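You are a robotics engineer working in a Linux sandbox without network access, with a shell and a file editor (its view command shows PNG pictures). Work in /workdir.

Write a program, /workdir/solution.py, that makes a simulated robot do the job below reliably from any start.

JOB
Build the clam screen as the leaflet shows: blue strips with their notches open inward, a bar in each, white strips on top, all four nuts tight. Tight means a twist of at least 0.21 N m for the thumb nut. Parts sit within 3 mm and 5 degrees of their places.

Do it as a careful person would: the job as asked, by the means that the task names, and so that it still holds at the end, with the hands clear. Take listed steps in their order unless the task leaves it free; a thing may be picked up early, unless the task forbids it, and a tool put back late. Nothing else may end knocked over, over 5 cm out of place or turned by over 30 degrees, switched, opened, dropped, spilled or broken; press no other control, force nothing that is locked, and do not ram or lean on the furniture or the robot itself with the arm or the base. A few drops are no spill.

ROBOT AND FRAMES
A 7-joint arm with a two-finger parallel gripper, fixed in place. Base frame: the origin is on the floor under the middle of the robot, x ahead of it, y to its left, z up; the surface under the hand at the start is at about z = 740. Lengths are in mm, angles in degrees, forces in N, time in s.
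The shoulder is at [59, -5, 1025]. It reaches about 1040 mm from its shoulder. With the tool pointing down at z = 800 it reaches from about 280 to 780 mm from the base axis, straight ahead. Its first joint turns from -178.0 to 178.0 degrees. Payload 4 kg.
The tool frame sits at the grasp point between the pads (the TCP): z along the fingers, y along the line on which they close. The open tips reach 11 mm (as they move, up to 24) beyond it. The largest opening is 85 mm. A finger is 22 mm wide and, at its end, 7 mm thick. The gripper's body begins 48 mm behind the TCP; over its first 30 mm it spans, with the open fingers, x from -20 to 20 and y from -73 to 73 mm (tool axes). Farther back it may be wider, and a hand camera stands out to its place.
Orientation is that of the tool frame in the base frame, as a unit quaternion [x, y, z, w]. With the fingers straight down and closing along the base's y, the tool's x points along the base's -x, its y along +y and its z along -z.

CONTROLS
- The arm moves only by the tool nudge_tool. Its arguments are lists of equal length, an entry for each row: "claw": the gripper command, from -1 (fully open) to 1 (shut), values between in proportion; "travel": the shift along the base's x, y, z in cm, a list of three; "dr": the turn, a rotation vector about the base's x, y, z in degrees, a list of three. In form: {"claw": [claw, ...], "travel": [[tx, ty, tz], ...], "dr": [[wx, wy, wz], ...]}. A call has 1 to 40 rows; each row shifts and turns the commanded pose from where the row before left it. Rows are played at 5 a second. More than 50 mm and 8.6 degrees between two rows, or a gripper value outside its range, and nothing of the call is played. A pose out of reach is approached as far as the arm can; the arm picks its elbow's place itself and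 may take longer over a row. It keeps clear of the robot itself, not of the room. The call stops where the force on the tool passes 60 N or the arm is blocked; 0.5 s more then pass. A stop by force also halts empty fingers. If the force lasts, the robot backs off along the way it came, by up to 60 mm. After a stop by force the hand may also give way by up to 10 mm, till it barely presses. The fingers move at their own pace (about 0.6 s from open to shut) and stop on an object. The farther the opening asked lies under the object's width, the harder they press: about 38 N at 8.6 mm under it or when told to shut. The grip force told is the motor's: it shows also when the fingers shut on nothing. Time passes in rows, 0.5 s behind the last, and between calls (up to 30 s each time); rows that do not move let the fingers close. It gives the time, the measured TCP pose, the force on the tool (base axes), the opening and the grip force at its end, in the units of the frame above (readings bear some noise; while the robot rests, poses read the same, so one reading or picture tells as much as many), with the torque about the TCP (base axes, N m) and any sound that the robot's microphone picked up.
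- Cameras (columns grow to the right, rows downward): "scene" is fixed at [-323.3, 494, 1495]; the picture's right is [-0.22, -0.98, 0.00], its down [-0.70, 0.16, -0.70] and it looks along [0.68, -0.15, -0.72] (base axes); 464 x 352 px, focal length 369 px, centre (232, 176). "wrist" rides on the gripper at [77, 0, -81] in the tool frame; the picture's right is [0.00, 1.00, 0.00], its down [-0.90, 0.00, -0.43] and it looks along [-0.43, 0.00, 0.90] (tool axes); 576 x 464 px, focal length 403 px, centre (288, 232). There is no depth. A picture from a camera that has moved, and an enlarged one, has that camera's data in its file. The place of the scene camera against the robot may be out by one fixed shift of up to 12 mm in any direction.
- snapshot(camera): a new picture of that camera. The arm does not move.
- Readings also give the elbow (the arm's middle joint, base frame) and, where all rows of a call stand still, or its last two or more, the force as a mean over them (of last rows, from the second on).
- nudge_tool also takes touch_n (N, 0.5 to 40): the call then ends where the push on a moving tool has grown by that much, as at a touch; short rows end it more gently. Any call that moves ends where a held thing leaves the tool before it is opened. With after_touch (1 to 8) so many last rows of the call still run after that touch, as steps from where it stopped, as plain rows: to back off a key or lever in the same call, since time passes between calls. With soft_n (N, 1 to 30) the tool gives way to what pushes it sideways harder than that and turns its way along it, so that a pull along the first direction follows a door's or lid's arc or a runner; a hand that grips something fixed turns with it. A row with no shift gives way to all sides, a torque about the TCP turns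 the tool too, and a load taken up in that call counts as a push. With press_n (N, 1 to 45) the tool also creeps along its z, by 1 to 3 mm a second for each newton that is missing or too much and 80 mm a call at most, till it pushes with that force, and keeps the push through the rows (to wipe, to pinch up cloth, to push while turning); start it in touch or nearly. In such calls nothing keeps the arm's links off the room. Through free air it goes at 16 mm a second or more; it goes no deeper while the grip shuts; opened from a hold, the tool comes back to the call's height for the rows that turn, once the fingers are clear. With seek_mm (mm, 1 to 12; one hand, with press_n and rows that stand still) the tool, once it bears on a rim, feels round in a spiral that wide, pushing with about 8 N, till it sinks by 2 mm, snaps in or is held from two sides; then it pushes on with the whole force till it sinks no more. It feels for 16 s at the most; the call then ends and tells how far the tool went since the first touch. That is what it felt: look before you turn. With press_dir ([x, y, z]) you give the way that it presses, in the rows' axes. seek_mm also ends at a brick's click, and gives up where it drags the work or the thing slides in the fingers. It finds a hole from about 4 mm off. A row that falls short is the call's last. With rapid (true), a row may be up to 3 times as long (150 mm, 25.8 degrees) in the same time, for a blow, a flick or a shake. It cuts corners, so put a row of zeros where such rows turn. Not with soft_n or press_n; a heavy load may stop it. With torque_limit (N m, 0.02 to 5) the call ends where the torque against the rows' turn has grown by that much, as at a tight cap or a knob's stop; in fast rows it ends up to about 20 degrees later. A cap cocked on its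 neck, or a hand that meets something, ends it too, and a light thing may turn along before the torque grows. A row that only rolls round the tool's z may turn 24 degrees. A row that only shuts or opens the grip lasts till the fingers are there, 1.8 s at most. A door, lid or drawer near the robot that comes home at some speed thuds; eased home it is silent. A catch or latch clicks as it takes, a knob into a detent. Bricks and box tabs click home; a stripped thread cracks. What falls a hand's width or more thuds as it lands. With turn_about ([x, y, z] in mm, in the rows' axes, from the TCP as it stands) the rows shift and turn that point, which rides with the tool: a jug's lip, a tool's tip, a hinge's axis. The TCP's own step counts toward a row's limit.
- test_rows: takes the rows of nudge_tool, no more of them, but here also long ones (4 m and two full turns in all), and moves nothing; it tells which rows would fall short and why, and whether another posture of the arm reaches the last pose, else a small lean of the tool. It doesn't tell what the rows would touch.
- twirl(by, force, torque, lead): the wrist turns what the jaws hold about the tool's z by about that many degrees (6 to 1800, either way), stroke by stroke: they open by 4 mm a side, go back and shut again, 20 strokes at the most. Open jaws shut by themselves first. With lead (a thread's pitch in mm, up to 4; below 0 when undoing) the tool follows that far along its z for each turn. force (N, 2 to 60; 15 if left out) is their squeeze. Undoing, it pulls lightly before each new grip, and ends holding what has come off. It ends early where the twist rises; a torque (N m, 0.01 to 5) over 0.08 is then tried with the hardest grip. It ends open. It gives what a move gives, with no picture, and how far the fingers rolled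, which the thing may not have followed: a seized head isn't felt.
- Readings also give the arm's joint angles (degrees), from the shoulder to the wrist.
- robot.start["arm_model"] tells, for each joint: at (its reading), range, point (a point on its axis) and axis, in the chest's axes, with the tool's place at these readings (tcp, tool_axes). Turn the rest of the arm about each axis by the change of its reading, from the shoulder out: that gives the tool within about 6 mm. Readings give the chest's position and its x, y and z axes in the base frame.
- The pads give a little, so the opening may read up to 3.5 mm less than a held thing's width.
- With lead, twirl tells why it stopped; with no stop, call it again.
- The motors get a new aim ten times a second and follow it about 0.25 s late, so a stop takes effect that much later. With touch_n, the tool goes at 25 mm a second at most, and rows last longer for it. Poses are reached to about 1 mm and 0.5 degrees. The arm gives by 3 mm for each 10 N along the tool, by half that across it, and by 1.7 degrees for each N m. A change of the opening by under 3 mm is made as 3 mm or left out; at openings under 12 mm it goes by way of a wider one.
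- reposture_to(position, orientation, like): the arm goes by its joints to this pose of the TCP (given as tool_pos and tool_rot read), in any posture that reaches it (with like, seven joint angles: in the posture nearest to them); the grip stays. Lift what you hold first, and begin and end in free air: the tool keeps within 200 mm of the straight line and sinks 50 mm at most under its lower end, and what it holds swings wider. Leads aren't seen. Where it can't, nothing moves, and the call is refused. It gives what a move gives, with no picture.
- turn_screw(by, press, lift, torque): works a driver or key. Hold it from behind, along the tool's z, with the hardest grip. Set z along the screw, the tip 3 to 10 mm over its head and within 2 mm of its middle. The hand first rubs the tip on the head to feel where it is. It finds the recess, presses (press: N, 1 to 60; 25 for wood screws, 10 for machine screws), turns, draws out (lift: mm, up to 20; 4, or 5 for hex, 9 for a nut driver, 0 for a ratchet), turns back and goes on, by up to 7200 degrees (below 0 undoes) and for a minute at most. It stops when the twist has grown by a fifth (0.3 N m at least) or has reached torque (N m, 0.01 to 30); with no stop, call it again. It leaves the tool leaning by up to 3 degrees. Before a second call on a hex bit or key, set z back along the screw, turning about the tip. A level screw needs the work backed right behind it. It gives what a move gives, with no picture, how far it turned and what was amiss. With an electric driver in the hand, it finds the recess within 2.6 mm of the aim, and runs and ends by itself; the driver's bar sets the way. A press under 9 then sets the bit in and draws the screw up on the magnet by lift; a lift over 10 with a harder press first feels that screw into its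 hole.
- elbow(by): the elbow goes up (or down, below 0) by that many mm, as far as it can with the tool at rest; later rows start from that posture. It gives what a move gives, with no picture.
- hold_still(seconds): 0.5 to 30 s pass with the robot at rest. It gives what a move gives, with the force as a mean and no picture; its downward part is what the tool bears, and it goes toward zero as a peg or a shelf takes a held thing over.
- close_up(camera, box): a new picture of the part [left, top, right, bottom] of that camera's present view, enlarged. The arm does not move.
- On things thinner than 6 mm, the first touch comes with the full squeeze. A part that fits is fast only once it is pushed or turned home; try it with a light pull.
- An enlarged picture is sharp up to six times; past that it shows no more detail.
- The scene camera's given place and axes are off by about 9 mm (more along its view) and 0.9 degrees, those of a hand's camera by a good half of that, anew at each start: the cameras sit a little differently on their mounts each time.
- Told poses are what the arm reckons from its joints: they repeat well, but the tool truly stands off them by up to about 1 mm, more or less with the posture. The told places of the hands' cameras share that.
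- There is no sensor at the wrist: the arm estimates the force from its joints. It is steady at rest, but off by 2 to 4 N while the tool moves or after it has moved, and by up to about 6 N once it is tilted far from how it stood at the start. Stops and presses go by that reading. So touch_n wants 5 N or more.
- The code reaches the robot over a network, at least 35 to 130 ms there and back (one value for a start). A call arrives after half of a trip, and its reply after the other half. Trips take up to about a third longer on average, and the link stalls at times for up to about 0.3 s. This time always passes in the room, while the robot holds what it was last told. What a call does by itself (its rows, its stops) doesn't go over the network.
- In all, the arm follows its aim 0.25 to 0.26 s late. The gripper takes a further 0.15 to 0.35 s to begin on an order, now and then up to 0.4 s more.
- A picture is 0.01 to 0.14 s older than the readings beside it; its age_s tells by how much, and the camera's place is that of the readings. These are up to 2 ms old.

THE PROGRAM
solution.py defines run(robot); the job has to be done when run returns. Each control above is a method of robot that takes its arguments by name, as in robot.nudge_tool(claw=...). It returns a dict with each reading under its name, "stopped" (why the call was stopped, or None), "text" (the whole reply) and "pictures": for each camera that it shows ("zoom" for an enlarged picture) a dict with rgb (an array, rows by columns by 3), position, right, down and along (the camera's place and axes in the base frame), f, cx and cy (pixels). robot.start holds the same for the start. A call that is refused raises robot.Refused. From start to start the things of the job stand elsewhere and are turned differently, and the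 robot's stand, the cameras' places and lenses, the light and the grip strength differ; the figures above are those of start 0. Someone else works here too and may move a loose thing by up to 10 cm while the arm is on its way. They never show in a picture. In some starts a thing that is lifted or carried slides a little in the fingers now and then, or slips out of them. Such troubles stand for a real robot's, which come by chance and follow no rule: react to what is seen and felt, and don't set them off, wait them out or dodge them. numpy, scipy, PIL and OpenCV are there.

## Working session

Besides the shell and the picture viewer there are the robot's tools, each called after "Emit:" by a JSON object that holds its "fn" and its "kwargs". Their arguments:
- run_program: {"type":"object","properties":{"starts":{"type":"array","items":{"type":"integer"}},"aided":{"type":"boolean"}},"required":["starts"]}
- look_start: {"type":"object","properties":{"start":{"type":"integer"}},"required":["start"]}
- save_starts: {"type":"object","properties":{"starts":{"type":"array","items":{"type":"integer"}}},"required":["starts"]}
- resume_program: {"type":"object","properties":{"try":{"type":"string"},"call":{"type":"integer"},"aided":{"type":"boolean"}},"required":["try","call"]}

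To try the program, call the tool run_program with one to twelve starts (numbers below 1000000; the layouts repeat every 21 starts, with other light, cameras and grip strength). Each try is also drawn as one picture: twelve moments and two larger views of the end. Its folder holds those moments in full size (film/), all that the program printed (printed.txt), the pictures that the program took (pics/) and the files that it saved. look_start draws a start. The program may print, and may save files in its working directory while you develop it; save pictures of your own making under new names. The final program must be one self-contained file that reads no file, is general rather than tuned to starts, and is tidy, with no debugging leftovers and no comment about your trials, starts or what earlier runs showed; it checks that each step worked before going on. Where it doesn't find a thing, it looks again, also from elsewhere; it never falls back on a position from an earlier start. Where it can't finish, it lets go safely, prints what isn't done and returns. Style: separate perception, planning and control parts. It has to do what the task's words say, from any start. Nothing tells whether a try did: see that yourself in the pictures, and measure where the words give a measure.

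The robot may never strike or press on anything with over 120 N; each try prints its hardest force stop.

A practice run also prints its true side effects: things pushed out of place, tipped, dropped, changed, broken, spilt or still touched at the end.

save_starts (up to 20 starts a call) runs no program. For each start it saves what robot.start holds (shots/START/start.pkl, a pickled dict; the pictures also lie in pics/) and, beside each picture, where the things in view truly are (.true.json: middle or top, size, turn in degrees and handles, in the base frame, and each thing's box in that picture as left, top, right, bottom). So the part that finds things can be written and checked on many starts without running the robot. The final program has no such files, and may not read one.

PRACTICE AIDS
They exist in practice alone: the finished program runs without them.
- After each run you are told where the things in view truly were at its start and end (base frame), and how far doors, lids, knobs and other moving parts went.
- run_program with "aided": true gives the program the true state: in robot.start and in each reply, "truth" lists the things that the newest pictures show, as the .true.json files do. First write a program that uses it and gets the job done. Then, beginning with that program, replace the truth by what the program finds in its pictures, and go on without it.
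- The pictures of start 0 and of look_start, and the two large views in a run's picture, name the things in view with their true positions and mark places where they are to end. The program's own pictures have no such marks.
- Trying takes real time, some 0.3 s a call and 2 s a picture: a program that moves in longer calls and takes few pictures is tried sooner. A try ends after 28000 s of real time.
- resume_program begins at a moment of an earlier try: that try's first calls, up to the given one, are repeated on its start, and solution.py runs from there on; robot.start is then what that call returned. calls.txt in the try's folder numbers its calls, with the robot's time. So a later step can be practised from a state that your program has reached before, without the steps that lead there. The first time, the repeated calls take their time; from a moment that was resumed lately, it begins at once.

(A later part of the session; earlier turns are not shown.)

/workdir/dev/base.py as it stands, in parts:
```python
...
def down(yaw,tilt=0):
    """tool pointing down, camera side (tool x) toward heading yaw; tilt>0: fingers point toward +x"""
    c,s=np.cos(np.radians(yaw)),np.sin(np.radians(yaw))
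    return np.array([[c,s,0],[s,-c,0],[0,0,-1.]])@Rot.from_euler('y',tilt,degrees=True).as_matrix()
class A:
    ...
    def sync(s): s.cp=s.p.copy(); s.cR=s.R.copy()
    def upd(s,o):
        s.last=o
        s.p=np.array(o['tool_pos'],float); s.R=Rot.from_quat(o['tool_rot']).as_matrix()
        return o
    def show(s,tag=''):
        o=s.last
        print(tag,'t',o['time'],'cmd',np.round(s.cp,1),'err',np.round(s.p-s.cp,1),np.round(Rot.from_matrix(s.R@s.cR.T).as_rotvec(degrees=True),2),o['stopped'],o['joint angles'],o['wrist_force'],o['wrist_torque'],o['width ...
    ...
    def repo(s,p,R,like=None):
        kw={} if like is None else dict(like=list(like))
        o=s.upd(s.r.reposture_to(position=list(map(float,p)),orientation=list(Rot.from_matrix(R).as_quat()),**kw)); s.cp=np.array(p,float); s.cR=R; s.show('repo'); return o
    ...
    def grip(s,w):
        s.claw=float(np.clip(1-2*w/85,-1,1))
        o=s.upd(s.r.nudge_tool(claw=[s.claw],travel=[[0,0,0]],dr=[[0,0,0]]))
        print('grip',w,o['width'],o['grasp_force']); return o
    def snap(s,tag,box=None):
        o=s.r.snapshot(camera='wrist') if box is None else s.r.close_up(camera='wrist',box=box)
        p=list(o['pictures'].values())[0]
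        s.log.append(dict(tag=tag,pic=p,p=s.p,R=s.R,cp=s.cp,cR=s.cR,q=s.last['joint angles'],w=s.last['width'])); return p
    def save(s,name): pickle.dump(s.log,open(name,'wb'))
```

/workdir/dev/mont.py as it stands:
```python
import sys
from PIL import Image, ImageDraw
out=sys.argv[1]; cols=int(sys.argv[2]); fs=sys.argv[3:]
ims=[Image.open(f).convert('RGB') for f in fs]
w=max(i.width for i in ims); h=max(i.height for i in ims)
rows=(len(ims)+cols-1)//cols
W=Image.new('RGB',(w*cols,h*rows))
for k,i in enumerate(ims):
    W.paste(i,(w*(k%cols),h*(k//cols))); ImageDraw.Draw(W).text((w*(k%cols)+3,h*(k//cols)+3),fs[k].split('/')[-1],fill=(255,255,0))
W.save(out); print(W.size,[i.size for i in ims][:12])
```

```bash
cd /workdir; grep -v -E "^(chest|elbow|width|grasp_f|tool_|wrist_|joint|time)" runs/004_start0/printed.txt | cut -c1-200 | head -95; ls runs/004_start0
```

```text
repo t 7.9 cmd [ 400.  330. 1000.] err [ 0.2  0.5 -0.5] [ 0.04 -0.11  0.05] None [43.6, 24.6, -0.7, 83.6, 0.4, 71.7, -0.4] [0.3, 2.8, 1.4] [-0.41, 0.01, -0.03] 85.2
hold t 9.0 cmd [ 400.  330. 1000.] err [ 0.2  0.4 -0.6] [ 0.04 -0.11  0.05] None [43.6, 24.6, -0.7, 83.6, 0.4, 71.7, -0.4] [0.3, 2.9, 1.4] [-0.43, 0.01, -0.03] 85.2
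hold t 10.1 cmd [ 400.  330. 1000.] err [ 0.2  0.4 -0.6] [ 0.04 -0.11  0.05] None [43.6, 24.6, -0.7, 83.6, 0.4, 71.7, -0.4] [0.2, 2.9, 1.4] [-0.42, 0.01, -0.03] 85.2
go t 11.2 cmd [400. 330. 900.] err [ 0.3 -0.3 -0.1] [-0.11 -0.04  0.05] None [43.3, 30.7, -1.1, 93.7, 0.9, 55.6, -0.7] [-0.8, 3.5, 0.9] [-0.61, 0.15, 0.18] 85.2
hold t 12.3 cmd [400. 330. 900.] err [ 0.  -0.6  0.4] [ 0.04 -0.11  0.05] None [43.3, 30.6, -1.1, 93.8, 0.8, 55.6, -0.7] [-1.1, 3.1, 0.1] [-0.57, 0.01, 0.08] 85.2
hold t 13.4 cmd [400. 330. 900.] err [ 0.  -0.6  0.3] [-0.11 -0.04  0.05] None [43.3, 30.6, -1.1, 93.8, 0.8, 55.6, -0.7] [-1.1, 3.2, 0.2] [-0.59, 0.01, 0.08] 85.2
[0.3, 0, 0] t 14.1 cmd [400.3 330.  900. ] err [-0.2  0.4  0.4] [-0.11 -0.04  0.05] None [43.3, 30.7, -1.1, 93.6, 0.8, 55.7, -0.7] [-0.7, 1.6, 1.0] [-0.38, 0.09, 0.15] 85.2
[0.3, 0, 0] t 14.9 cmd [400.6 330.  900. ] err [-0.4  0.4  0.2] [-0.11 -0.04  0.05] None [43.3, 30.7, -1.1, 93.6, 0.8, 55.7, -0.8] [-0.6, 1.7, 1.2] [-0.39, 0.1, 0.15] 85.2
[0.3, 0, 0] t 15.7 cmd [400.9 330.  900. ] err [-0.7  0.4  0.3] [ 0.04 -0.11  0.05] None [43.3, 30.7, -1.1, 93.6, 0.8, 55.7, -0.8] [-0.5, 1.6, 1.2] [-0.37, 0.11, 0.14] 85.2
[-0.3, 0, 0] t 16.4 cmd [400.6 330.  900. ] err [-0.4  0.4  0.3] [ 0.04 -0.11  0.05] None [43.3, 30.7, -1.1, 93.6, 0.8, 55.7, -0.8] [-0.6, 1.7, 1.2] [-0.38, 0.1, 0.14] 85.2
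[-0.3, 0, 0] t 17.2 cmd [400.3 330.  900. ] err [-0.1  0.4  0.3] [ 0.04 -0.11  0.05] None [43.3, 30.7, -1.1, 93.6, 0.8, 55.7, -0.8] [-0.6, 1.7, 1.1] [-0.39, 0.1, 0.15] 85.2
[-0.3, 0, 0] t 18.0 cmd [400. 330. 900.] err [0.2 0.4 0.3] [ 0.04 -0.11  0.05] None [43.3, 30.7, -1.1, 93.6, 0.8, 55.7, -0.8] [-0.6, 1.8, 1.2] [-0.39, 0.11, 0.14] 85.2
[0, 0.3, 0] t 18.8 cmd [400.  330.3 900. ] err [0.2 0.1 0.3] [ 0.04 -0.11  0.05] None [43.3, 30.7, -1.1, 93.6, 0.8, 55.7, -0.8] [-0.6, 1.7, 1.2] [-0.39, 0.11, 0.15] 85.2
[0, 0.3, 0] t 19.5 cmd [400.  330.6 900. ] err [ 0.2 -0.2  0.3] [ 0.04 -0.11  0.05] None [43.3, 30.7, -1.1, 93.6, 0.8, 55.7, -0.8] [-0.5, 1.7, 1.1] [-0.38, 0.11, 0.14] 85.2
[0, -0.3, 0] t 20.3 cmd [400.  330.3 900. ] err [0.2 0.1 0.3] [ 0.04 -0.11  0.05] None [43.3, 30.7, -1.1, 93.6, 0.8, 55.7, -0.8] [-0.5, 1.8, 1.0] [-0.39, 0.11, 0.15] 85.2
[0, -0.3, 0] t 21.1 cmd [400. 330. 900.] err [0.2 0.4 0.3] [ 0.04 -0.11  0.05] None [43.3, 30.7, -1.1, 93.6, 0.8, 55.7, -0.8] [-0.5, 1.7, 1.2] [-0.39, 0.11, 0.15] 85.2
[0, 0, 0.3] t 21.9 cmd [400.  330.  900.3] err [0.2 0.4 0. ] [ 0.04 -0.11  0.05] None [43.3, 30.7, -1.1, 93.6, 0.8, 55.7, -0.8] [-0.5, 1.8, 1.1] [-0.4, 0.11, 0.15] 85.2
[0, 0, 0.3] t 22.6 cmd [400.  330.  900.6] err [ 0.2  0.4 -0.3] [ 0.04 -0.11  0.05] None [43.3, 30.7, -1.1, 93.6, 0.8, 55.7, -0.8] [-0.4, 1.7, 1.1] [-0.39, 0.12, 0.15] 85.2
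[0, 0, -0.3] t 23.4 cmd [400.  330.  900.3] err [0.2 0.4 0. ] [ 0.04 -0.11  0.05] None [43.3, 30.7, -1.1, 93.6, 0.8, 55.7, -0.8] [-0.5, 1.8, 1.2] [-0.4, 0.11, 0.15] 85.2
[0, 0, -0.3] t 24.2 cmd [400. 330. 900.] err [0.2 0.4 0.3] [ 0.04 -0.11  0.05] None [43.3, 30.7, -1.1, 93.6, 0.8, 55.7, -0.8] [-0.5, 1.7, 1.1] [-0.39, 0.11, 0.15] 85.2
[3, 0, 0] t 24.9 cmd [403. 330. 900.] err [-0.1 -0.1  0.2] [-0.11 -0.04  0.05] None [43.1, 30.8, -1.1, 93.3, 0.8, 55.8, -0.5] [-0.4, 2.3, 0.9] [-0.41, 0.09, 0.28] 85.2
[-3, 0, 0] t 25.7 cmd [400. 330. 900.] err [-0.3  0.5  0. ] [-0.11 -0.04  0.05] None [43.4, 30.7, -1.1, 93.7, 0.9, 55.6, -0.8] [-0.7, 2.7, -0.4] [-0.4, 0.12, -0.01] 85.2
[0, 3, 0] t 26.5 cmd [400. 333. 900.] err [ 0.  -0.8  0.1] [-0.11 -0.04  0.05] None [43.5, 30.8, -1.1, 93.4, 0.9, 55.8, -1.0] [-0.8, 1.8, -1.0] [-0.32, -0.01, 0.13] 85.2
[0, -3, 0] t 27.2 cmd [400. 330. 900.] err [-0.1  0.6  0. ] [ 0.04 -0.11  0.05] None [43.3, 30.6, -1.2, 93.7, 0.9, 55.6, -0.8] [-1.0, 2.1, 0.4] [-0.26, -0.04, 0.0] 85.2
[0, 0, 3] t 28.0 cmd [400. 330. 903.] err [-0.5  0.4  0.6] [ 0.04 -0.11  0.05] None [43.3, 30.3, -1.2, 93.5, 0.9, 56.1, -0.8] [-0.8, 2.0, 0.4] [-0.18, -0.02, -0.06] 85.2
[0, 0, -3] t 28.8 cmd [400. 330. 900.] err [-0.4  0.2  0.4] [-0.11 -0.04  0.05] None [43.3, 30.6, -1.2, 93.7, 0.9, 55.6, -0.8] [1.3, 2.5, 1.4] [-0.31, 0.35, 0.03] 85.2
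hold t 29.9 cmd [400. 330. 900.] err [-0.4  0.2  0.7] [ 0.04 -0.11  0.05] None [43.3, 30.6, -1.2, 93.7, 0.9, 55.7, -0.8] [1.4, 2.5, 1.3] [-0.31, 0.37, 0.03] 85.2
yaw 44.1 t 30.6 cmd [400. 330. 900.] err [-0.4  0.2  0.6] [-0.11 -0.04 -0.05] None [43.3, 30.6, -1.2, 93.7, 0.9, 55.7, -0.8] [1.3, 2.5, 1.3] [-0.31, 0.35, 0.03] 85.2
[455.4 384.1 981.6] [ 0.6943 -0.7197  0.004 ] 43.97089370740882
yaw 44.2 t 31.5 cmd [400. 330. 900.] err [-0.5  0.2  0.6] [ 0.04 -0.11 -0.15] None [43.3, 30.6, -1.2, 93.7, 0.9, 55.7, -0.8] [1.4, 2.5, 1.3] [-0.3, 0.37, 0.02] 85.2
[455.4 384.1 981.6] [ 0.6944 -0.7196  0.0041] 43.97899518442733
yaw 44.3 t 32.3 cmd [400. 330. 900.] err [-0.5  0.2  0.6] [-0.11 -0.04 -0.25] None [43.3, 30.6, -1.2, 93.7, 0.9, 55.7, -0.8] [1.3, 2.6, 1.4] [-0.32, 0.36, 0.03] 85.2
[455.4 384.1 981.6] [ 0.6943 -0.7197  0.004 ] 43.97089370740882
yaw 44.2 t 33.2 cmd [400. 330. 900.] err [-0.5  0.2  0.6] [ 0.04 -0.11 -0.15] None [43.3, 30.6, -1.2, 93.7, 0.9, 55.7, -0.8] [1.4, 2.5, 1.4] [-0.31, 0.37, 0.03] 85.2
[455.4 384.1 981.6] [ 0.6944 -0.7196  0.0041] 43.97899518442733
yaw 44.1 t 34.0 cmd [400. 330. 900.] err [-0.5  0.2  0.6] [-0.11 -0.04 -0.05] None [43.3, 30.6, -1.2, 93.7, 0.9, 55.7, -0.8] [1.4, 2.5, 1.3] [-0.31, 0.37, 0.03] 85.2
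[455.4 384.1 981.6] [ 0.6944 -0.7196  0.004 ] 43.97899518442733
yaw 44 t 34.9 cmd [400. 330. 900.] err [-0.5  0.2  0.6] [ 0.04 -0.11  0.05] None [43.3, 30.6, -1.2, 93.7, 0.9, 55.7, -0.8] [1.3, 2.5, 1.3] [-0.31, 0.35, 0.04] 85.2
[455.4 384.1 981.6] [ 0.6943 -0.7197  0.0041] 43.97089370740882
yaw 46 t 35.7 cmd [400. 330. 900.] err [-0.3  0.1  0.7] [-0.06 -0.15  0.05] None [43.0, 30.6, -1.7, 93.7, 1.2, 55.6, 0.9] [-0.3, 2.6, 1.8] [-0.37, 0.0, 0.07] 85.2
[453.7 385.8 981.4] [ 0.7191 -0.695   0.004 ] 45.97637693346247
yaw 44 t 36.6 cmd [400. 330. 900.] err [-0.5  0.2  0.5] [-0.11 -0.04  0.16] None [43.3, 30.6, -1.3, 93.7, 0.9, 55.7, -0.7] [0.5, 0.5, 2.2] [-0.21, 0.16, 0.06] 85.2
[455.3 384.3 981.3] [ 0.6961 -0.7178  0.0042] 44.12071517912002
real 27.87552762031555
go t 38.2 cmd [ 434.  371. 1020.] err [ 0.  -0.3  0.6] [-0.06 -0.15  0.16] None [43.8, 31.1, -1.5, 69.1, 0.9, 79.8, -1.1] [-1.1, 2.8, 0.2] [-0.51, -0.14, 0.08] 85.2
go t 40.5 cmd [ 434.  371. 1020.] err [-0.5 -0.4  0.3] [0.   0.16 0.11] None [37.9, 31.8, -12.1, 68.7, 6.3, 80.2, 39.8] [-2.0, 1.0, 0.7] [-0.17, -0.23, 0.19] 85.2
go t 42.8 cmd [ 434.  371. 1020.] err [0.2 0.2 0.2] [ 0.11 -0.04 -0.16] None [33.3, 32.7, -20.8, 68.6, 11.2, 80.4, 80.9] [-0.1, 0.8, 2.1] [0.07, 0.11, -0.05] 85.2
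go t 45.0 cmd [ 434.  371. 1020.] err [-0.2  0.7  0.4] [-0.   -0.23 -0.03] None [28.1, 34.5, -31.6, 68.3, 17.6, 81.6, 121.4] [-0.2, 2.3, 1.1] [-0.46, 0.05, 0.12] 85.2
go t 47.3 cmd [ 434.  371. 1020.] err [ 0.1  0.7 -0.1] [-0.04 -0.11 -0.05] None [33.1, 33.0, -21.5, 68.4, 11.7, 80.7, 80.7] [-0.7, 1.0, 0.5] [-0.29, -0.09, -0.05] 85.2
go t 50.7 cmd [ 434.  371. 1020.] err [0.5 0.6 0.1] [-0.04  0.11  0.16] None [43.5, 31.4, -1.9, 68.7, 0.9, 80.1, -1.1] [-1.6, 3.7, -0.7] [-0.33, -0.22, 0.01] 85.2
go t 53.0 cmd [ 434.  371. 1020.] err [-0.2 -0.1  0.2] [0.   0.   0.08] None [49.0, 31.0, 7.9, 69.4, -4.1, 79.9, -42.4] [0.9, 2.4, 0.4] [-0.33, 0.3, 0.1] 85.2
go t 55.2 cmd [ 434.  371. 1020.] err [0.2 0.1 0.4] [ 0.21 -0.09  0.2 ] None [55.4, 31.3, 19.5, 69.8, -10.3, 80.3, -82.7] [-0.1, 1.5, 1.9] [-0.26, 0.12, 0.07] 85.2
go t 57.5 cmd [ 434.  371. 1020.] err [0.  0.3 0.1] [-0.16  0.    0.19] None [60.8, 32.6, 29.4, 69.7, -15.4, 81.6, -123.9] [0.0, 1.7, 0.2] [-0.31, -0.01, 0.2] 85.2
go t 59.7 cmd [ 434.  371. 1020.] err [-0.2 -0.1  0.8] [-0.15 -0.06  0.2 ] None [55.1, 31.4, 18.7, 69.5, -9.5, 80.6, -83.3] [0.9, 2.1, 1.6] [-0.4, 0.32, -0.02] 85.2
go t 63.2 cmd [ 434.  371. 1000.] err [-0.2  0.2 -0.1] [-0.04 -0.18 -0.1 ] None [43.0, 16.4, -2.6, 101.7, 2.5, 36.9, -3.0] [-0.9, 1.8, 1.9] [-0.6, -0.01, -0.05] 85.2
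go t 66.6 cmd [ 434.  371. 1000.] err [-0.5 -0.2 -0.7] [ 0.09  0.19 -0.18] None [11.3, 39.9, -37.5, 71.1, -2.3, 76.3, 92.4] [-0.1, 2.9, 0.1] [-0.42, 0.05, 0.18] 85.2
go t 70.0 cmd [ 434.  371. 1000.] err [-1.4 -1.  -1.3] [  0.21   0.15 -85.04] None [38.9, 56.0, -25.7, 33.9, 19.2, 117.4, 175.6] [-0.5, 1.3, 2.5] [-0.03, 0.0, 0.04] 85.2
go t 70.9 cmd [434. 371. 900.] err [-2.  -1.  95.7] [ -26.    -26.99 -169.4 ] None [37.8, 56.7, -30.8, 34.4, 22.9, 117.6, 175.4] [0.9, 2.3, 1.5] [-0.15, 0.17, 0.11] 85.2
go t 72.0 cmd [ 434.  371. 1150.] err [ -2.9  -2.8 -82.5] [   8.71    8.52 -173.12] None [36.9, 48.6, -32.0, 35.0, 22.7, 117.1, 175.2] [-1.5, 2.4, -0.2] [-0.32, 0.03, 0.03] 85.2
go t 73.8 cmd [434. 371. 900.] err [ -2.9  -2.  -82.6] [   8.46    8.24 -173.14] None [32.0, 58.5, -31.2, 64.8, 26.0, 81.0, 168.0] [0.3, 3.4, 0.9] [-0.45, 0.09, 0.02] 85.2
go t 76.8 cmd [467.9 206.4 900. ] err [ -3.3  -1.8 -82.9] [ -42.04   46.47 -161.67] None [-8.1, 57.3, -26.1, 81.9, -13.1, 69.9, 134.7] [-2.6, 1.2, 1.3] [-0.32, -0.3, -0.05] 85.2
go t 78.2 cmd [467.9 206.4 835. ] err [ -4.7   0.9 -76.4] [ -40.48   46.41 -161.21] None [-7.3, 62.8, -24.8, 82.6, -12.4, 63.6, 138.3] [-6.5, 3.8, 13.8] [-0.37, -0.76, 0.31] 86.0
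go t 79.4 cmd [467.9 206.4 900. ] err [ -3.2  -2.1 -82. ] [ -41.63   46.1  -161.83] None [-8.0, 56.9, -26.0, 82.1, -13.0, 69.7, 134.6] [-1.0, 3.0, 1.6] [-0.6, -0.09, 0.27] 85.2
go t 82.5 cmd [467.9 206.4 900. ] err [ -3.4  -1.3 -82.9] [ -46.49  -41.65 -161.73] None [17.6, 71.6, -42.4, 53.9, 37.8, 109.4, 175.6] [0.0, 2.4, 0.2] [-0.27, 0.12, 0.02] 85.2
go t 83.9 cmd [467.9 206.4 835. ] err [ -4.5  -1.4 -64.2] [ -48.83  -38.68 -160.25] None [17.3, 76.2, -42.1, 52.8, 38.5, 106.3, 177.8] [-9.7, -1.1, 40.5] [0.85, 1.2, 0.65] 86.0
go t 85.0 cmd [467.9 206.4 900. ] err [ -3.2  -1.7 -82.7] [ -46.15  -41.51 -161.74] None [17.7, 71.3, -42.0, 54.2, 37.6, 109.0, 175.7] [-0.8, 1.1, 0.5] [-0.13, 0.07, -0.1] 85.2
go t 88.3 cmd [594.2 320.1 900. ] err [ -4.2  -1.5 -82.2] [ -42.25   46.36 -161.53] None [8.1, 75.5, -25.6, 34.2, -12.4, 92.6, 121.3] [-3.5, 3.9, 2.8] [-0.8, -0.53, 0.18] 85.2
go t 89.7 cmd [594.2 320.1 835. ] err [ -6.4   5.4 -67.3] [ -42.57   44.89 -162.65] None [9.3, 79.5, -24.8, 33.8, -11.6, 89.2, 121.9] [-12.0, 8.2, 26.8] [-1.85, -0.16, -0.32] 86.4
go t 90.8 cmd [594.2 320.1 900. ] err [ -3.4  -1.6 -82.7] [ -41.77   46.14 -161.67] None [7.9, 75.3, -26.0, 34.8, -11.9, 91.9, 121.4] [-2.1, 2.9, 1.8] [-0.6, -0.21, 0.21] 85.2
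go t 92.6 cmd [273.8 421.9 900. ] err [254.7 -86.  -82.5] [22.56 35.98 38.46] None [21.4, 84.7, -30.5, 10.7, 2.4, 117.8, 139.4] [-0.7, 1.8, 4.7] [-0.31, -0.4, 0.16] 85.2
go t 94.0 cmd [273.8 421.9 835. ] err [254.1 -79.9 -65. ] [24.98 35.19 40.62] None [21.3, 88.7, -30.4, 10.6, 2.1, 113.9, 143.7] [-14.3, 5.5, 30.4] [0.57, -0.23, 0.93] 86.0
go t 95.4 cmd [273.8 421.9 900. ] err [254.1 -85.8 -82.8] [22.56 35.99 38.57] None [21.3, 84.5, -30.0, 11.1, 1.9, 117.5, 139.4] [-0.3, 3.8, 0.2] [-0.6, 0.05, 0.34] 85.2
go t 98.5 cmd [273.8 421.9 900. ] err [254.7 -87.  -83.1] [ 35.89 -22.17  38.24] None [-8.0, 52.9, -39.8, 105.5, -33.8, 11.3, 101.1] [-1.5, 1.8, 0.0] [-0.32, -0.02, 0.09] 85.2
go t 99.8 cmd [273.8 421.9 835. ] err [260.9 -84.8 -65.3] [ 35.04 -25.14  39.39] None [-9.9, 61.8, -44.0, 106.4, -30.0, 1.1, 105.3] [0.3, 2.5, 30.2] [-0.83, -1.09, 0.05] 86.0
go t 101.0 cmd [273.8 421.9 900. ] err [254.1 -86.1 -83.2] [ 35.9  -22.55  38.39] None [-8.3, 53.3, -40.7, 105.7, -31.7, 10.4, 99.5] [-2.7, 1.8, 0.8] [-0.49, -0.24, -0.15] 85.2
go t 102.3 cmd [297. 253. 900.] err [253.6 -86.1 -82.7] [ 36.14 -22.47  38.46] None [-29.7, 53.1, -39.6, 105.0, -25.4, 25.8, 109.8] [-1.9, 0.3, -0.5] [-0.16, -0.17, -0.14] 85.2
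go t 104.0 cmd [297. 253. 800.] err [251.8 -83.6 -44.2] [ 37.99 -20.53  39.05] stopped in row 4: the force on the tool passed its limit at 78 N (the readings are from after the stop); the commanded po
stops so far: 1, the hardest at 78 N
stopped in row 4: the force on the tool passed its limit at 78 N (the readings are from after the stop); the commanded pose is now the measured one
go t 106.2 cmd [297. 253. 900.] err [-0.3 -0.6  1. ] [-0.34 -0.68 -0.45] None [-39.0, 38.6, -74.8, 145.2, -37.8, -3.9, 98.0] [-1.1, 1.5, -0.2] [-0.42, -0.18, -0.06] 85.2
go t 109.6 cmd [250. 300. 850.] err [-0.3 -0.2  1.6] [ 0.41 -0.19  0.15] None [71.3, 31.6, -5.8, 111.6, 29.0, 55.1, 34.9] [-1.2, 0.8, 1.0] [-0.13, -0.01, 0.09] 85.2
go t 112.6 cmd [250. 300. 900.] err [-0.3 -0.3  2.2] [-0.24 -0.34 -0.08] None [62.4, 17.2, 5.8, 115.9, -1.8, 46.9, -12.7] [0.2, 1.3, 1.4] [-0.2, 0.26, -0.06] 85.2
go t 115.6 cmd [559.5 185.4 900. ] err [-0.8  0.2  2.1] [-0.34 -0.38  0.07] None [26.2, 37.2, 9.6, 81.3, -6.1, 61.8, 27.5] [-0.1, 0.8, -0.6] [-0.26, 0.07, 0.07] 85.2
go t 117.7 cmd [559.5 185.4 820. ] err [-0.8  0.9  2.8] [-0.34 -0.38  0.07] None [25.5, 43.2, 8.3, 86.4, -6.8, 50.7, 28.0] [-0.2, 1.5, -0.3] [-0.25, 0.09, -0.01] 85.2
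go t 118.9 cmd [618. 240. 900.] err [-0.4  0.5  2.3] [-0.38 -0.27  0.07] None [27.5, 47.1, 8.8, 61.6, -6.2, 71.6, 23.6] [-0.4, 1.3, -1.4] [-0.17, 0.03, 0.01] 85.2
go t 120.3 cmd [618. 240. 820.] err [-0.6 -0.2  2.3] [-0.34 -0.38  0.07] None [27.8, 51.9, 9.2, 67.4, -7.7, 61.1, 24.8] [0.7, 1.6, 1.1] [-0.21, 0.06, 0.14] 85.2
go t 121.7 cmd [676.5 294.6 900. ] err [-0.2  0.2  2.2] [-0.34 -0.38  0.07] None [28.0, 61.1, 9.5, 32.0, -7.8, 87.2, 20.1] [0.4, 1.7, -0.9] [-0.26, 0.28, 0.16] 85.2
go t 123.1 cmd [676.5 294.6 820. ] err [-0.6  0.5  2.1] [-0.34 -0.38  0.07] None [28.4, 63.8, 8.8, 40.9, -7.7, 75.6, 20.6] [-0.9, 1.8, 0.6] [-0.24, -0.08, 0.02] 85.2
go t 124.3 cmd [676.5 294.6 900. ] err [-0.8  0.1  2.3] [-0.34 -0.38  0.07] None [27.9, 60.8, 8.7, 32.5, -7.2, 86.8, 19.9] [-0.2, 1.6, 0.5] [-0.15, 0.14, 0.13] 85.2
go t 127.7 cmd [618. 240. 900.] err [-0.3  0.7  2.4] [-0.12  0.3   0.08] None [35.3, 48.9, 27.1, 61.2, -20.8, 74.6, -57.6] [-0.2, 3.4, 3.1] [-0.49, 0.07, 0.0] 85.2
go t 133.3 cmd [618. 240. 900.] err [-0.6  0.7  2.8] [ 0.54 -0.48  0.33] None [16.5, 47.7, -14.6, 61.8, 11.2, 71.1, 103.3] [0.4, 2.9, 1.6] [-0.47, 0.08, -0.1] 85.2
real 109.17665600776672
calls.txt
film
film.png
log_geo.pkl
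pics
printed.txt
solution.py
```

```bash
cd /workdir; cat >> dev/base.py <<'EOF'
SH=np.array([60.,0.])
def wrap(a): return (a+180)%360-180
def azim(p): return np.degrees(np.arctan2(p[1]-SH[1],p[0]-SH[0]))
class B(A):
    def home(s):
        az=azim(s.p); rel=0
        r=np.hypot(*(s.p[:2]-SH))
        s.repo(s.p,down(az),[az,30,0,90,0,60,0]); s.h=az; s.rel=0; s.t=0
    def to(s,p,h=None,t=None,rest=0,tag='to',step=45,**kw):
        p=np.array(p,float); h=s.h if h is None else h; t=s.t if t is None else t
        rel=wrap(h-azim(p)); h0=azim(s.cp)+s.rel; h1=azim(p)+rel
        n=int(max(1,np.ceil(np.linalg.norm(p-s.cp)/step),np.ceil(np.hypot(h1-h0,t-s.t)/8)))
        tr=[];dr=[];R=s.cR
        for k in range(1,n+1):
            Rn=down(h0+(h1-h0)*k/n,s.t+(t-s.t)*k/n); dr.append(list(Rot.from_matrix(Rn@R.T).as_rotvec(degrees=True))); R=Rn
            tr.append(list((p-s.cp)/n/10))
        tr+=[[0,0,0]]*rest; dr+=[[0,0,0]]*rest
        for i in range(0,len(tr),40):
            o=s.upd(s.r.nudge_tool(claw=[s.claw]*len(tr[i:i+40]),travel=tr[i:i+40],dr=dr[i:i+40],**kw))
        s.cp=p; s.cR=R; s.h=h1; s.rel=rel; s.t=t; s.show(tag)
        if o['stopped'] or 'commanded pose is now' in o['text']:
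            print(o['text'].split('\n')[-1]); s.sync()
        elif np.linalg.norm(s.p-s.cp)>5 and not kw:
            print(o['text']); raise RuntimeError('short')
        return o
EOF
cat dev/base.py > solution.py; cat >> solution.py <<'EOF'
def run(robot):
    a=B(robot); a.home()
    c=np.array([434,371,0.])
    a.to(c+[0,0,1020],44)
    for y in (44,104,164,-16,-76):
        a.to(c+[0,0,1020],y,rest=2); a.snap('spin')
    for y,tl,z in ((-46,25,1000),(44,25,1000),(134,25,1000),(44,25,1150)):
        a.to(c+[0,0,z],y,tl,rest=2); a.snap('tilt')
    a.to(c+[0,0,950],44,50,rest=2); a.snap('leaflet')
    a.to(c+[-50,-50,1050],44,50,rest=2); a.snap('leaflet')
    a.to(c+[0,0,950],44,0)
    u=np.array([np.cos(np.radians(-48)),np.sin(np.radians(-48)),0]); v=np.array([-u[1],u[0],0])
    for i,j,y in ((1,-1,-48),(1,-1,42),(1,-1,132),(1,1,-48),(-1,-1,132),(-1,-1,42)):
        a.to(np.r_[a.cp[:2],900]); a.to(c+145*i*u+85*j*v+[0,0,900],y); a.to(c+145*i*u+85*j*v+[0,0,835],rest=2); a.snap('stud'); a.snap('studzoom',[192,160,384,315])
    a.to(np.r_[a.cp[:2],900])
    a.to([297,253,900],42); a.to([297,253,800],rest=2); a.snap('nut'); a.snap('nutzoom',[192,120,384,275])
    a.to([297,253,900]); a.to([297,253,900],132); a.to([297+.67*30,253-.74*30,800],132,-30,rest=2);  a.snap('nut')
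    a.to([297,253,900],43,0)
    s=np.array([np.cos(np.radians(43)),np.sin(np.radians(43)),0])
    for k in (-180,-80,0,80):
        a.to(np.array([618,240,900])+k*s); a.to(np.array([618,240,800])+k*s,rest=2); a.snap('blue')
    a.to(np.array([618,240,900])+k*s); a.to([618,240,900],-47,rest=2); a.snap('blue')
    a.to([618,240,900],133,rest=2); a.snap('blue')
    a.to([680,-60,900],24); a.to([640,-76,800],rest=2); a.snap('white'); a.to([560,-112,800],rest=2); a.snap('white')
    a.to([560,-112,950]); a.to([200,600,950],56); a.to([187,656,900],rest=2); a.snap('rack');a.to([187,656,900],146,rest=2); a.snap('rack'); a.to([187,656,900],56); a.to([195,668,800],rest=2); a.snap('rack')
    # fine positioning
    a.to([434,371,900],-48)
    tgt=np.array([500,300,830.]); off=np.zeros(3)
    for k in range(4):
        a.to(tgt+off+[0,0,8],tag='up'); a.to(tgt+off,rest=2,tag='down'); print('   miss',np.round(a.p-tgt,1)); off-=a.p-tgt
    for k in range(4):
        a.to(a.cp-[0,0,1.5],tag='creep'); print('   miss',np.round(a.p-tgt,1))
    for w in (60,40,30,22,15,10,0):
        a.to([500,300,900]); a.grip(w); a.snap('fingers')
    a.save('log_geo.pkl')
EOF
```

```text
(no output)
```

Emit:
{"fn": "run_program", "kwargs": {"starts": [0]}}

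```text
start 0: the program ran to its end; ended at 176 s after 130 calls; force stops 0; side effects: none; picture: runs/005_start0/film.png
truly, at the start (base frame, mm): screen frame middle [434.0, 371.0, 769.0], turned -48.0 degrees; steel bar middle [112.0, 705.0, 750.0], turned -34.0 degrees; steel bar middle [135.0, 685.0, 750.0], turned -34.0 degrees; steel bar middle [161.0, 669.0, 750.0], turned -34.0 degrees; steel bar middle [187.0, 656.0, 750.0], turned -34.0 degrees; steel bar middle [213.0, 639.0, 750.0], turned -34.0 degrees; steel bar middle [236.0, 620.0, 750.0], turned -34.0 degrees; steel bar middle [259.0, 601.0, 750.0], turned -34.0 degrees; steel bar middle [285.0, 585.0, 750.0], turned -34.0 degrees; notched strip middle [618.0, 240.0, 748.0], turned 43.0 degrees; clamp strip middle [831.0, 216.0, 745.0], turned -130.0 degrees; notched strip middle [660.0, 154.0, 748.0], turned 51.0 degrees; clamp strip middle [760.0, -23.0, 745.0], turned 24.0 degrees; thumb nut middle [297.0, 253.0, 748.0], turned -73.0 degrees; thumb nut middle [352.0, 211.0, 748.0], turned 87.0 degrees; thumb nut middle [147.0, 496.0, 748.0], turned -32.0 degrees
truly, at the end (base frame, mm): screen frame middle [434.0, 371.0, 769.0], turned -48.0 degrees; steel bar middle [112.0, 705.0, 750.0], turned -34.0 degrees; steel bar middle [135.0, 685.0, 750.0], turned -34.0 degrees; steel bar middle [161.0, 669.0, 750.0], turned -34.0 degrees; steel bar middle [187.0, 656.0, 750.0], turned -34.0 degrees; steel bar middle [213.0, 639.0, 750.0], turned -34.0 degrees; steel bar middle [236.0, 620.0, 750.0], turned -34.0 degrees; steel bar middle [259.0, 601.0, 750.0], turned -34.0 degrees; steel bar middle [285.0, 585.0, 750.0], turned -34.0 degrees; notched strip middle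 [618.0, 240.0, 748.0], turned 43.0 degrees; clamp strip middle [831.0, 216.0, 745.0], turned -130.0 degrees; notched strip middle [660.0, 154.0, 748.0], turned 51.0 degrees; clamp strip middle [760.0, -23.0, 745.0], turned 24.0 degrees; thumb nut middle [297.0, 253.0, 748.0], turned -73.0 degrees; thumb nut middle [352.0, 211.0, 748.0], turned 87.0 degrees; thumb nut middle [147.0, 496.0, 748.0], turned -32.0 degrees
.1, 9.8, 52.3, -90.0] [-0.4, 3.5, 0.4] [-0.49, -0.07, 0.2] 85.2
   miss [-0.1  1.   0. ]
up t 156.5 cmd [500.2 299.3 838.1] err [0.3 0.  0. ] [ 0.1  -0.05 -0.16] None [27.3, 42.8, -11.5, 84.8, 9.6, 53.2, -89.7] [0.0, 1.3, 0.4] [-0.18, 0.07, -0.02] 85.2
down t 157.7 cmd [500.2 299.3 830.1] err [-0.5  0.5 -0.1] [ 0.    0.   -0.16] None [27.5, 43.5, -11.3, 85.3, 9.7, 52.2, -89.8] [-2.7, 0.6, 0.0] [-0.22, -0.27, 0.12] 85.2
   miss [-0.3 -0.2  0. ]
creep t 158.4 cmd [500.2 299.3 828.6] err [-0.5  0.3 -0.8] [ 0.    0.   -0.16] None [27.6, 43.6, -11.2, 85.4, 9.8, 51.9, -89.9] [-1.4, 2.5, 0.5] [-0.44, -0.16, 0.2] 85.2
   miss [-0.3 -0.4 -2.2]
creep t 159.2 cmd [500.2 299.3 827.1] err [-0.4  0.1 -0.1] [ 0.1  -0.05 -0.16] None [27.6, 43.7, -11.2, 85.4, 9.8, 51.8, -89.9] [0.0, 2.6, -0.3] [-0.41, 0.12, 0.12] 85.2
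   miss [-0.2 -0.6 -3. ]
creep t 160.0 cmd [500.2 299.3 825.6] err [-0.1  0.5  0.1] [ 0.    0.   -0.16] None [27.6, 43.8, -11.2, 85.5, 9.8, 51.6, -89.9] [-0.7, 2.9, 1.0] [-0.48, 0.03, 0.04] 85.2
   miss [ 0.1 -0.2 -4.3]
creep t 160.8 cmd [500.2 299.3 824.1] err [-0.4  0.4 -0.8] [ 0.    0.   -0.16] None [27.6, 44.0, -11.1, 85.5, 9.8, 51.4, -89.9] [1.5, 1.8, 0.9] [-0.31, 0.29, 0.12] 85.2
   miss [-0.2 -0.3 -6.7]
to t 162.5 cmd [500. 300. 900.] err [ 0.5  0.3 -0.7] [ 0.1  -0.05 -0.16] None [26.6, 38.4, -13.0, 80.6, 9.0, 62.0, -89.2] [-2.1, 2.2, 0.6] [-0.36, -0.25, 0.05] 85.2
grip 60 60.0 0.0
to t 165.2 cmd [500. 300. 900.] err [ 0.5  0.3 -0.7] [ 0.05  0.1  -0.16] None [26.6, 38.4, -13.0, 80.6, 9.0, 62.0, -89.2] [-2.2, 2.2, 0.6] [-0.36, -0.26, 0.05] 60.0
grip 40 40.0 0.0
to t 167.3 cmd [500. 300. 900.] err [ 0.5  0.3 -0.7] [ 0.05  0.1  -0.16] None [26.6, 38.4, -13.0, 80.6, 9.0, 62.0, -89.2] [-2.2, 2.2, 0.5] [-0.37, -0.26, 0.04] 40.0
grip 30 29.9 0.0
to t 169.4 cmd [500. 300. 900.] err [ 0.5  0.3 -0.7] [ 0.05  0.1  -0.16] None [26.6, 38.4, -13.0, 80.6, 9.0, 62.0, -89.2] [-2.2, 2.3, 0.6] [-0.38, -0.26, 0.04] 29.9
grip 22 21.9 0.2
to t 171.2 cmd [500. 300. 900.] err [ 0.5  0.3 -0.7] [ 0.05  0.1  -0.16] None [26.6, 38.4, -13.0, 80.6, 9.0, 62.0, -89.2] [-2.1, 2.3, 0.5] [-0.37, -0.26, 0.04] 21.9
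grip 15 15.1 0.0
to t 173.2 cmd [500. 300. 900.] err [ 0.5  0.3 -0.7] [ 0.05  0.1  -0.16] None [26.6, 38.4, -13.0, 80.6, 9.0, 62.0, -89.2] [-2.2, 2.2, 0.5] [-0.37, -0.26, 0.04] 15.1
grip 10 10.0 0.0
to t 175.1 cmd [500. 300. 900.] err [ 0.5  0.3 -0.7] [ 0.05  0.1  -0.16] None [26.6, 38.4, -13.0, 80.6, 9.0, 62.0, -89.2] [-2.2, 2.3, 0.7] [-0.37, -0.27, 0.04] 10.0
grip 0 0.0 28.9
```

```bash
cd /workdir; grep -A1 "^down" runs/005_start0/printed.txt | cut -c1-120; python3 - <<'EOF'
import pickle
from PIL import Image
L=pickle.load(open('runs/005_start0/log_geo.pkl','rb'))
import os; os.makedirs('/tmp/g',exist_ok=True)
for i,l in enumerate(L):
    Image.fromarray(l['pic']['rgb']).save(f'/tmp/g/{i:02d}_{l["tag"]}.png')
print([(i,l['tag']) for i,l in enumerate(L)])
EOF
cd /tmp/g; python3 /workdir/dev/mont.py /tmp/m.png 3 12_* 14_* 16_* 23_* 24_* 25_* 26_* 27_* 28_*; python3 /workdir/dev/mont.py /tmp/m2.png 3 08_* 09_* 10_* 29_* 33_* 34_* 35_* 36_* 40_*
```

```text
down t 151.9 cmd [500. 300. 830.] err [-0.3  0.2 -0.3] [ 0.1  -0.05 -0.16] None [27.4, 43.5, -11.6, 85.2, 10.0, 52.2, -9
   miss [-0.3  0.2 -0.3]
--
down t 153.8 cmd [500.3 299.8 830.3] err [-0.1 -0.3 -0.1] [ 0.1  -0.05 -0.16] None [27.3, 43.5, -11.5, 85.2, 9.9, 52.3, 
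   miss [ 0.2 -0.5  0.2]
--
down t 155.7 cmd [500.1 300.3 830.1] err [-0.2  0.7 -0.1] [ 0.1  -0.05 -0.16] None [27.6, 43.6, -11.4, 85.1, 9.8, 52.3, 
   miss [-0.1  1.   0. ]
--
down t 157.7 cmd [500.2 299.3 830.1] err [-0.5  0.5 -0.1] [ 0.    0.   -0.16] None [27.5, 43.5, -11.3, 85.3, 9.7, 52.2, 
   miss [-0.3 -0.2  0. ]
[(0, 'spin'), (1, 'spin'), (2, 'spin'), (3, 'spin'), (4, 'spin'), (5, 'tilt'), (6, 'tilt'), (7, 'tilt'), (8, 'tilt'), (9, 'leaflet'), (10, 'leaflet'), (11, 'stud'), (12, 'studzoom'), (13, 'stud'), (14, 'studzoom'), (15, 'stud'), (16, 'studzoom'), (17, 'stud'), (18, 'studzoom'), (19, 'stud'), (20, 'studzoom'), (21, 'stud'), (22, 'studzoom'), (23, 'nut'), (24, 'nutzoom'), (25, 'nut'), (26, 'blue'), (27, 'blue'), (28, 'blue'), (29, 'blue'), (30, 'blue'), (31, 'blue'), (32, 'white'), (33, 'white'), (34, 'rack'), (35, 'rack'), (36, 'rack'), (37, 'fingers'), (38, 'fingers'), (39, 'fingers'), (40, 'fingers'), (41, 'fingers'), (42, 'fingers'), (43, 'fingers')]
(1728, 1392) [(576, 464), (576, 464), (576, 464), (576, 464), (576, 464), (576, 464), (576, 464), (576, 464), (576, 464)]
(1728, 1392) [(576, 464), (576, 464), (576, 464), (576, 464), (576, 464), (576, 464), (576, 464), (576, 464), (576, 464)]
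```

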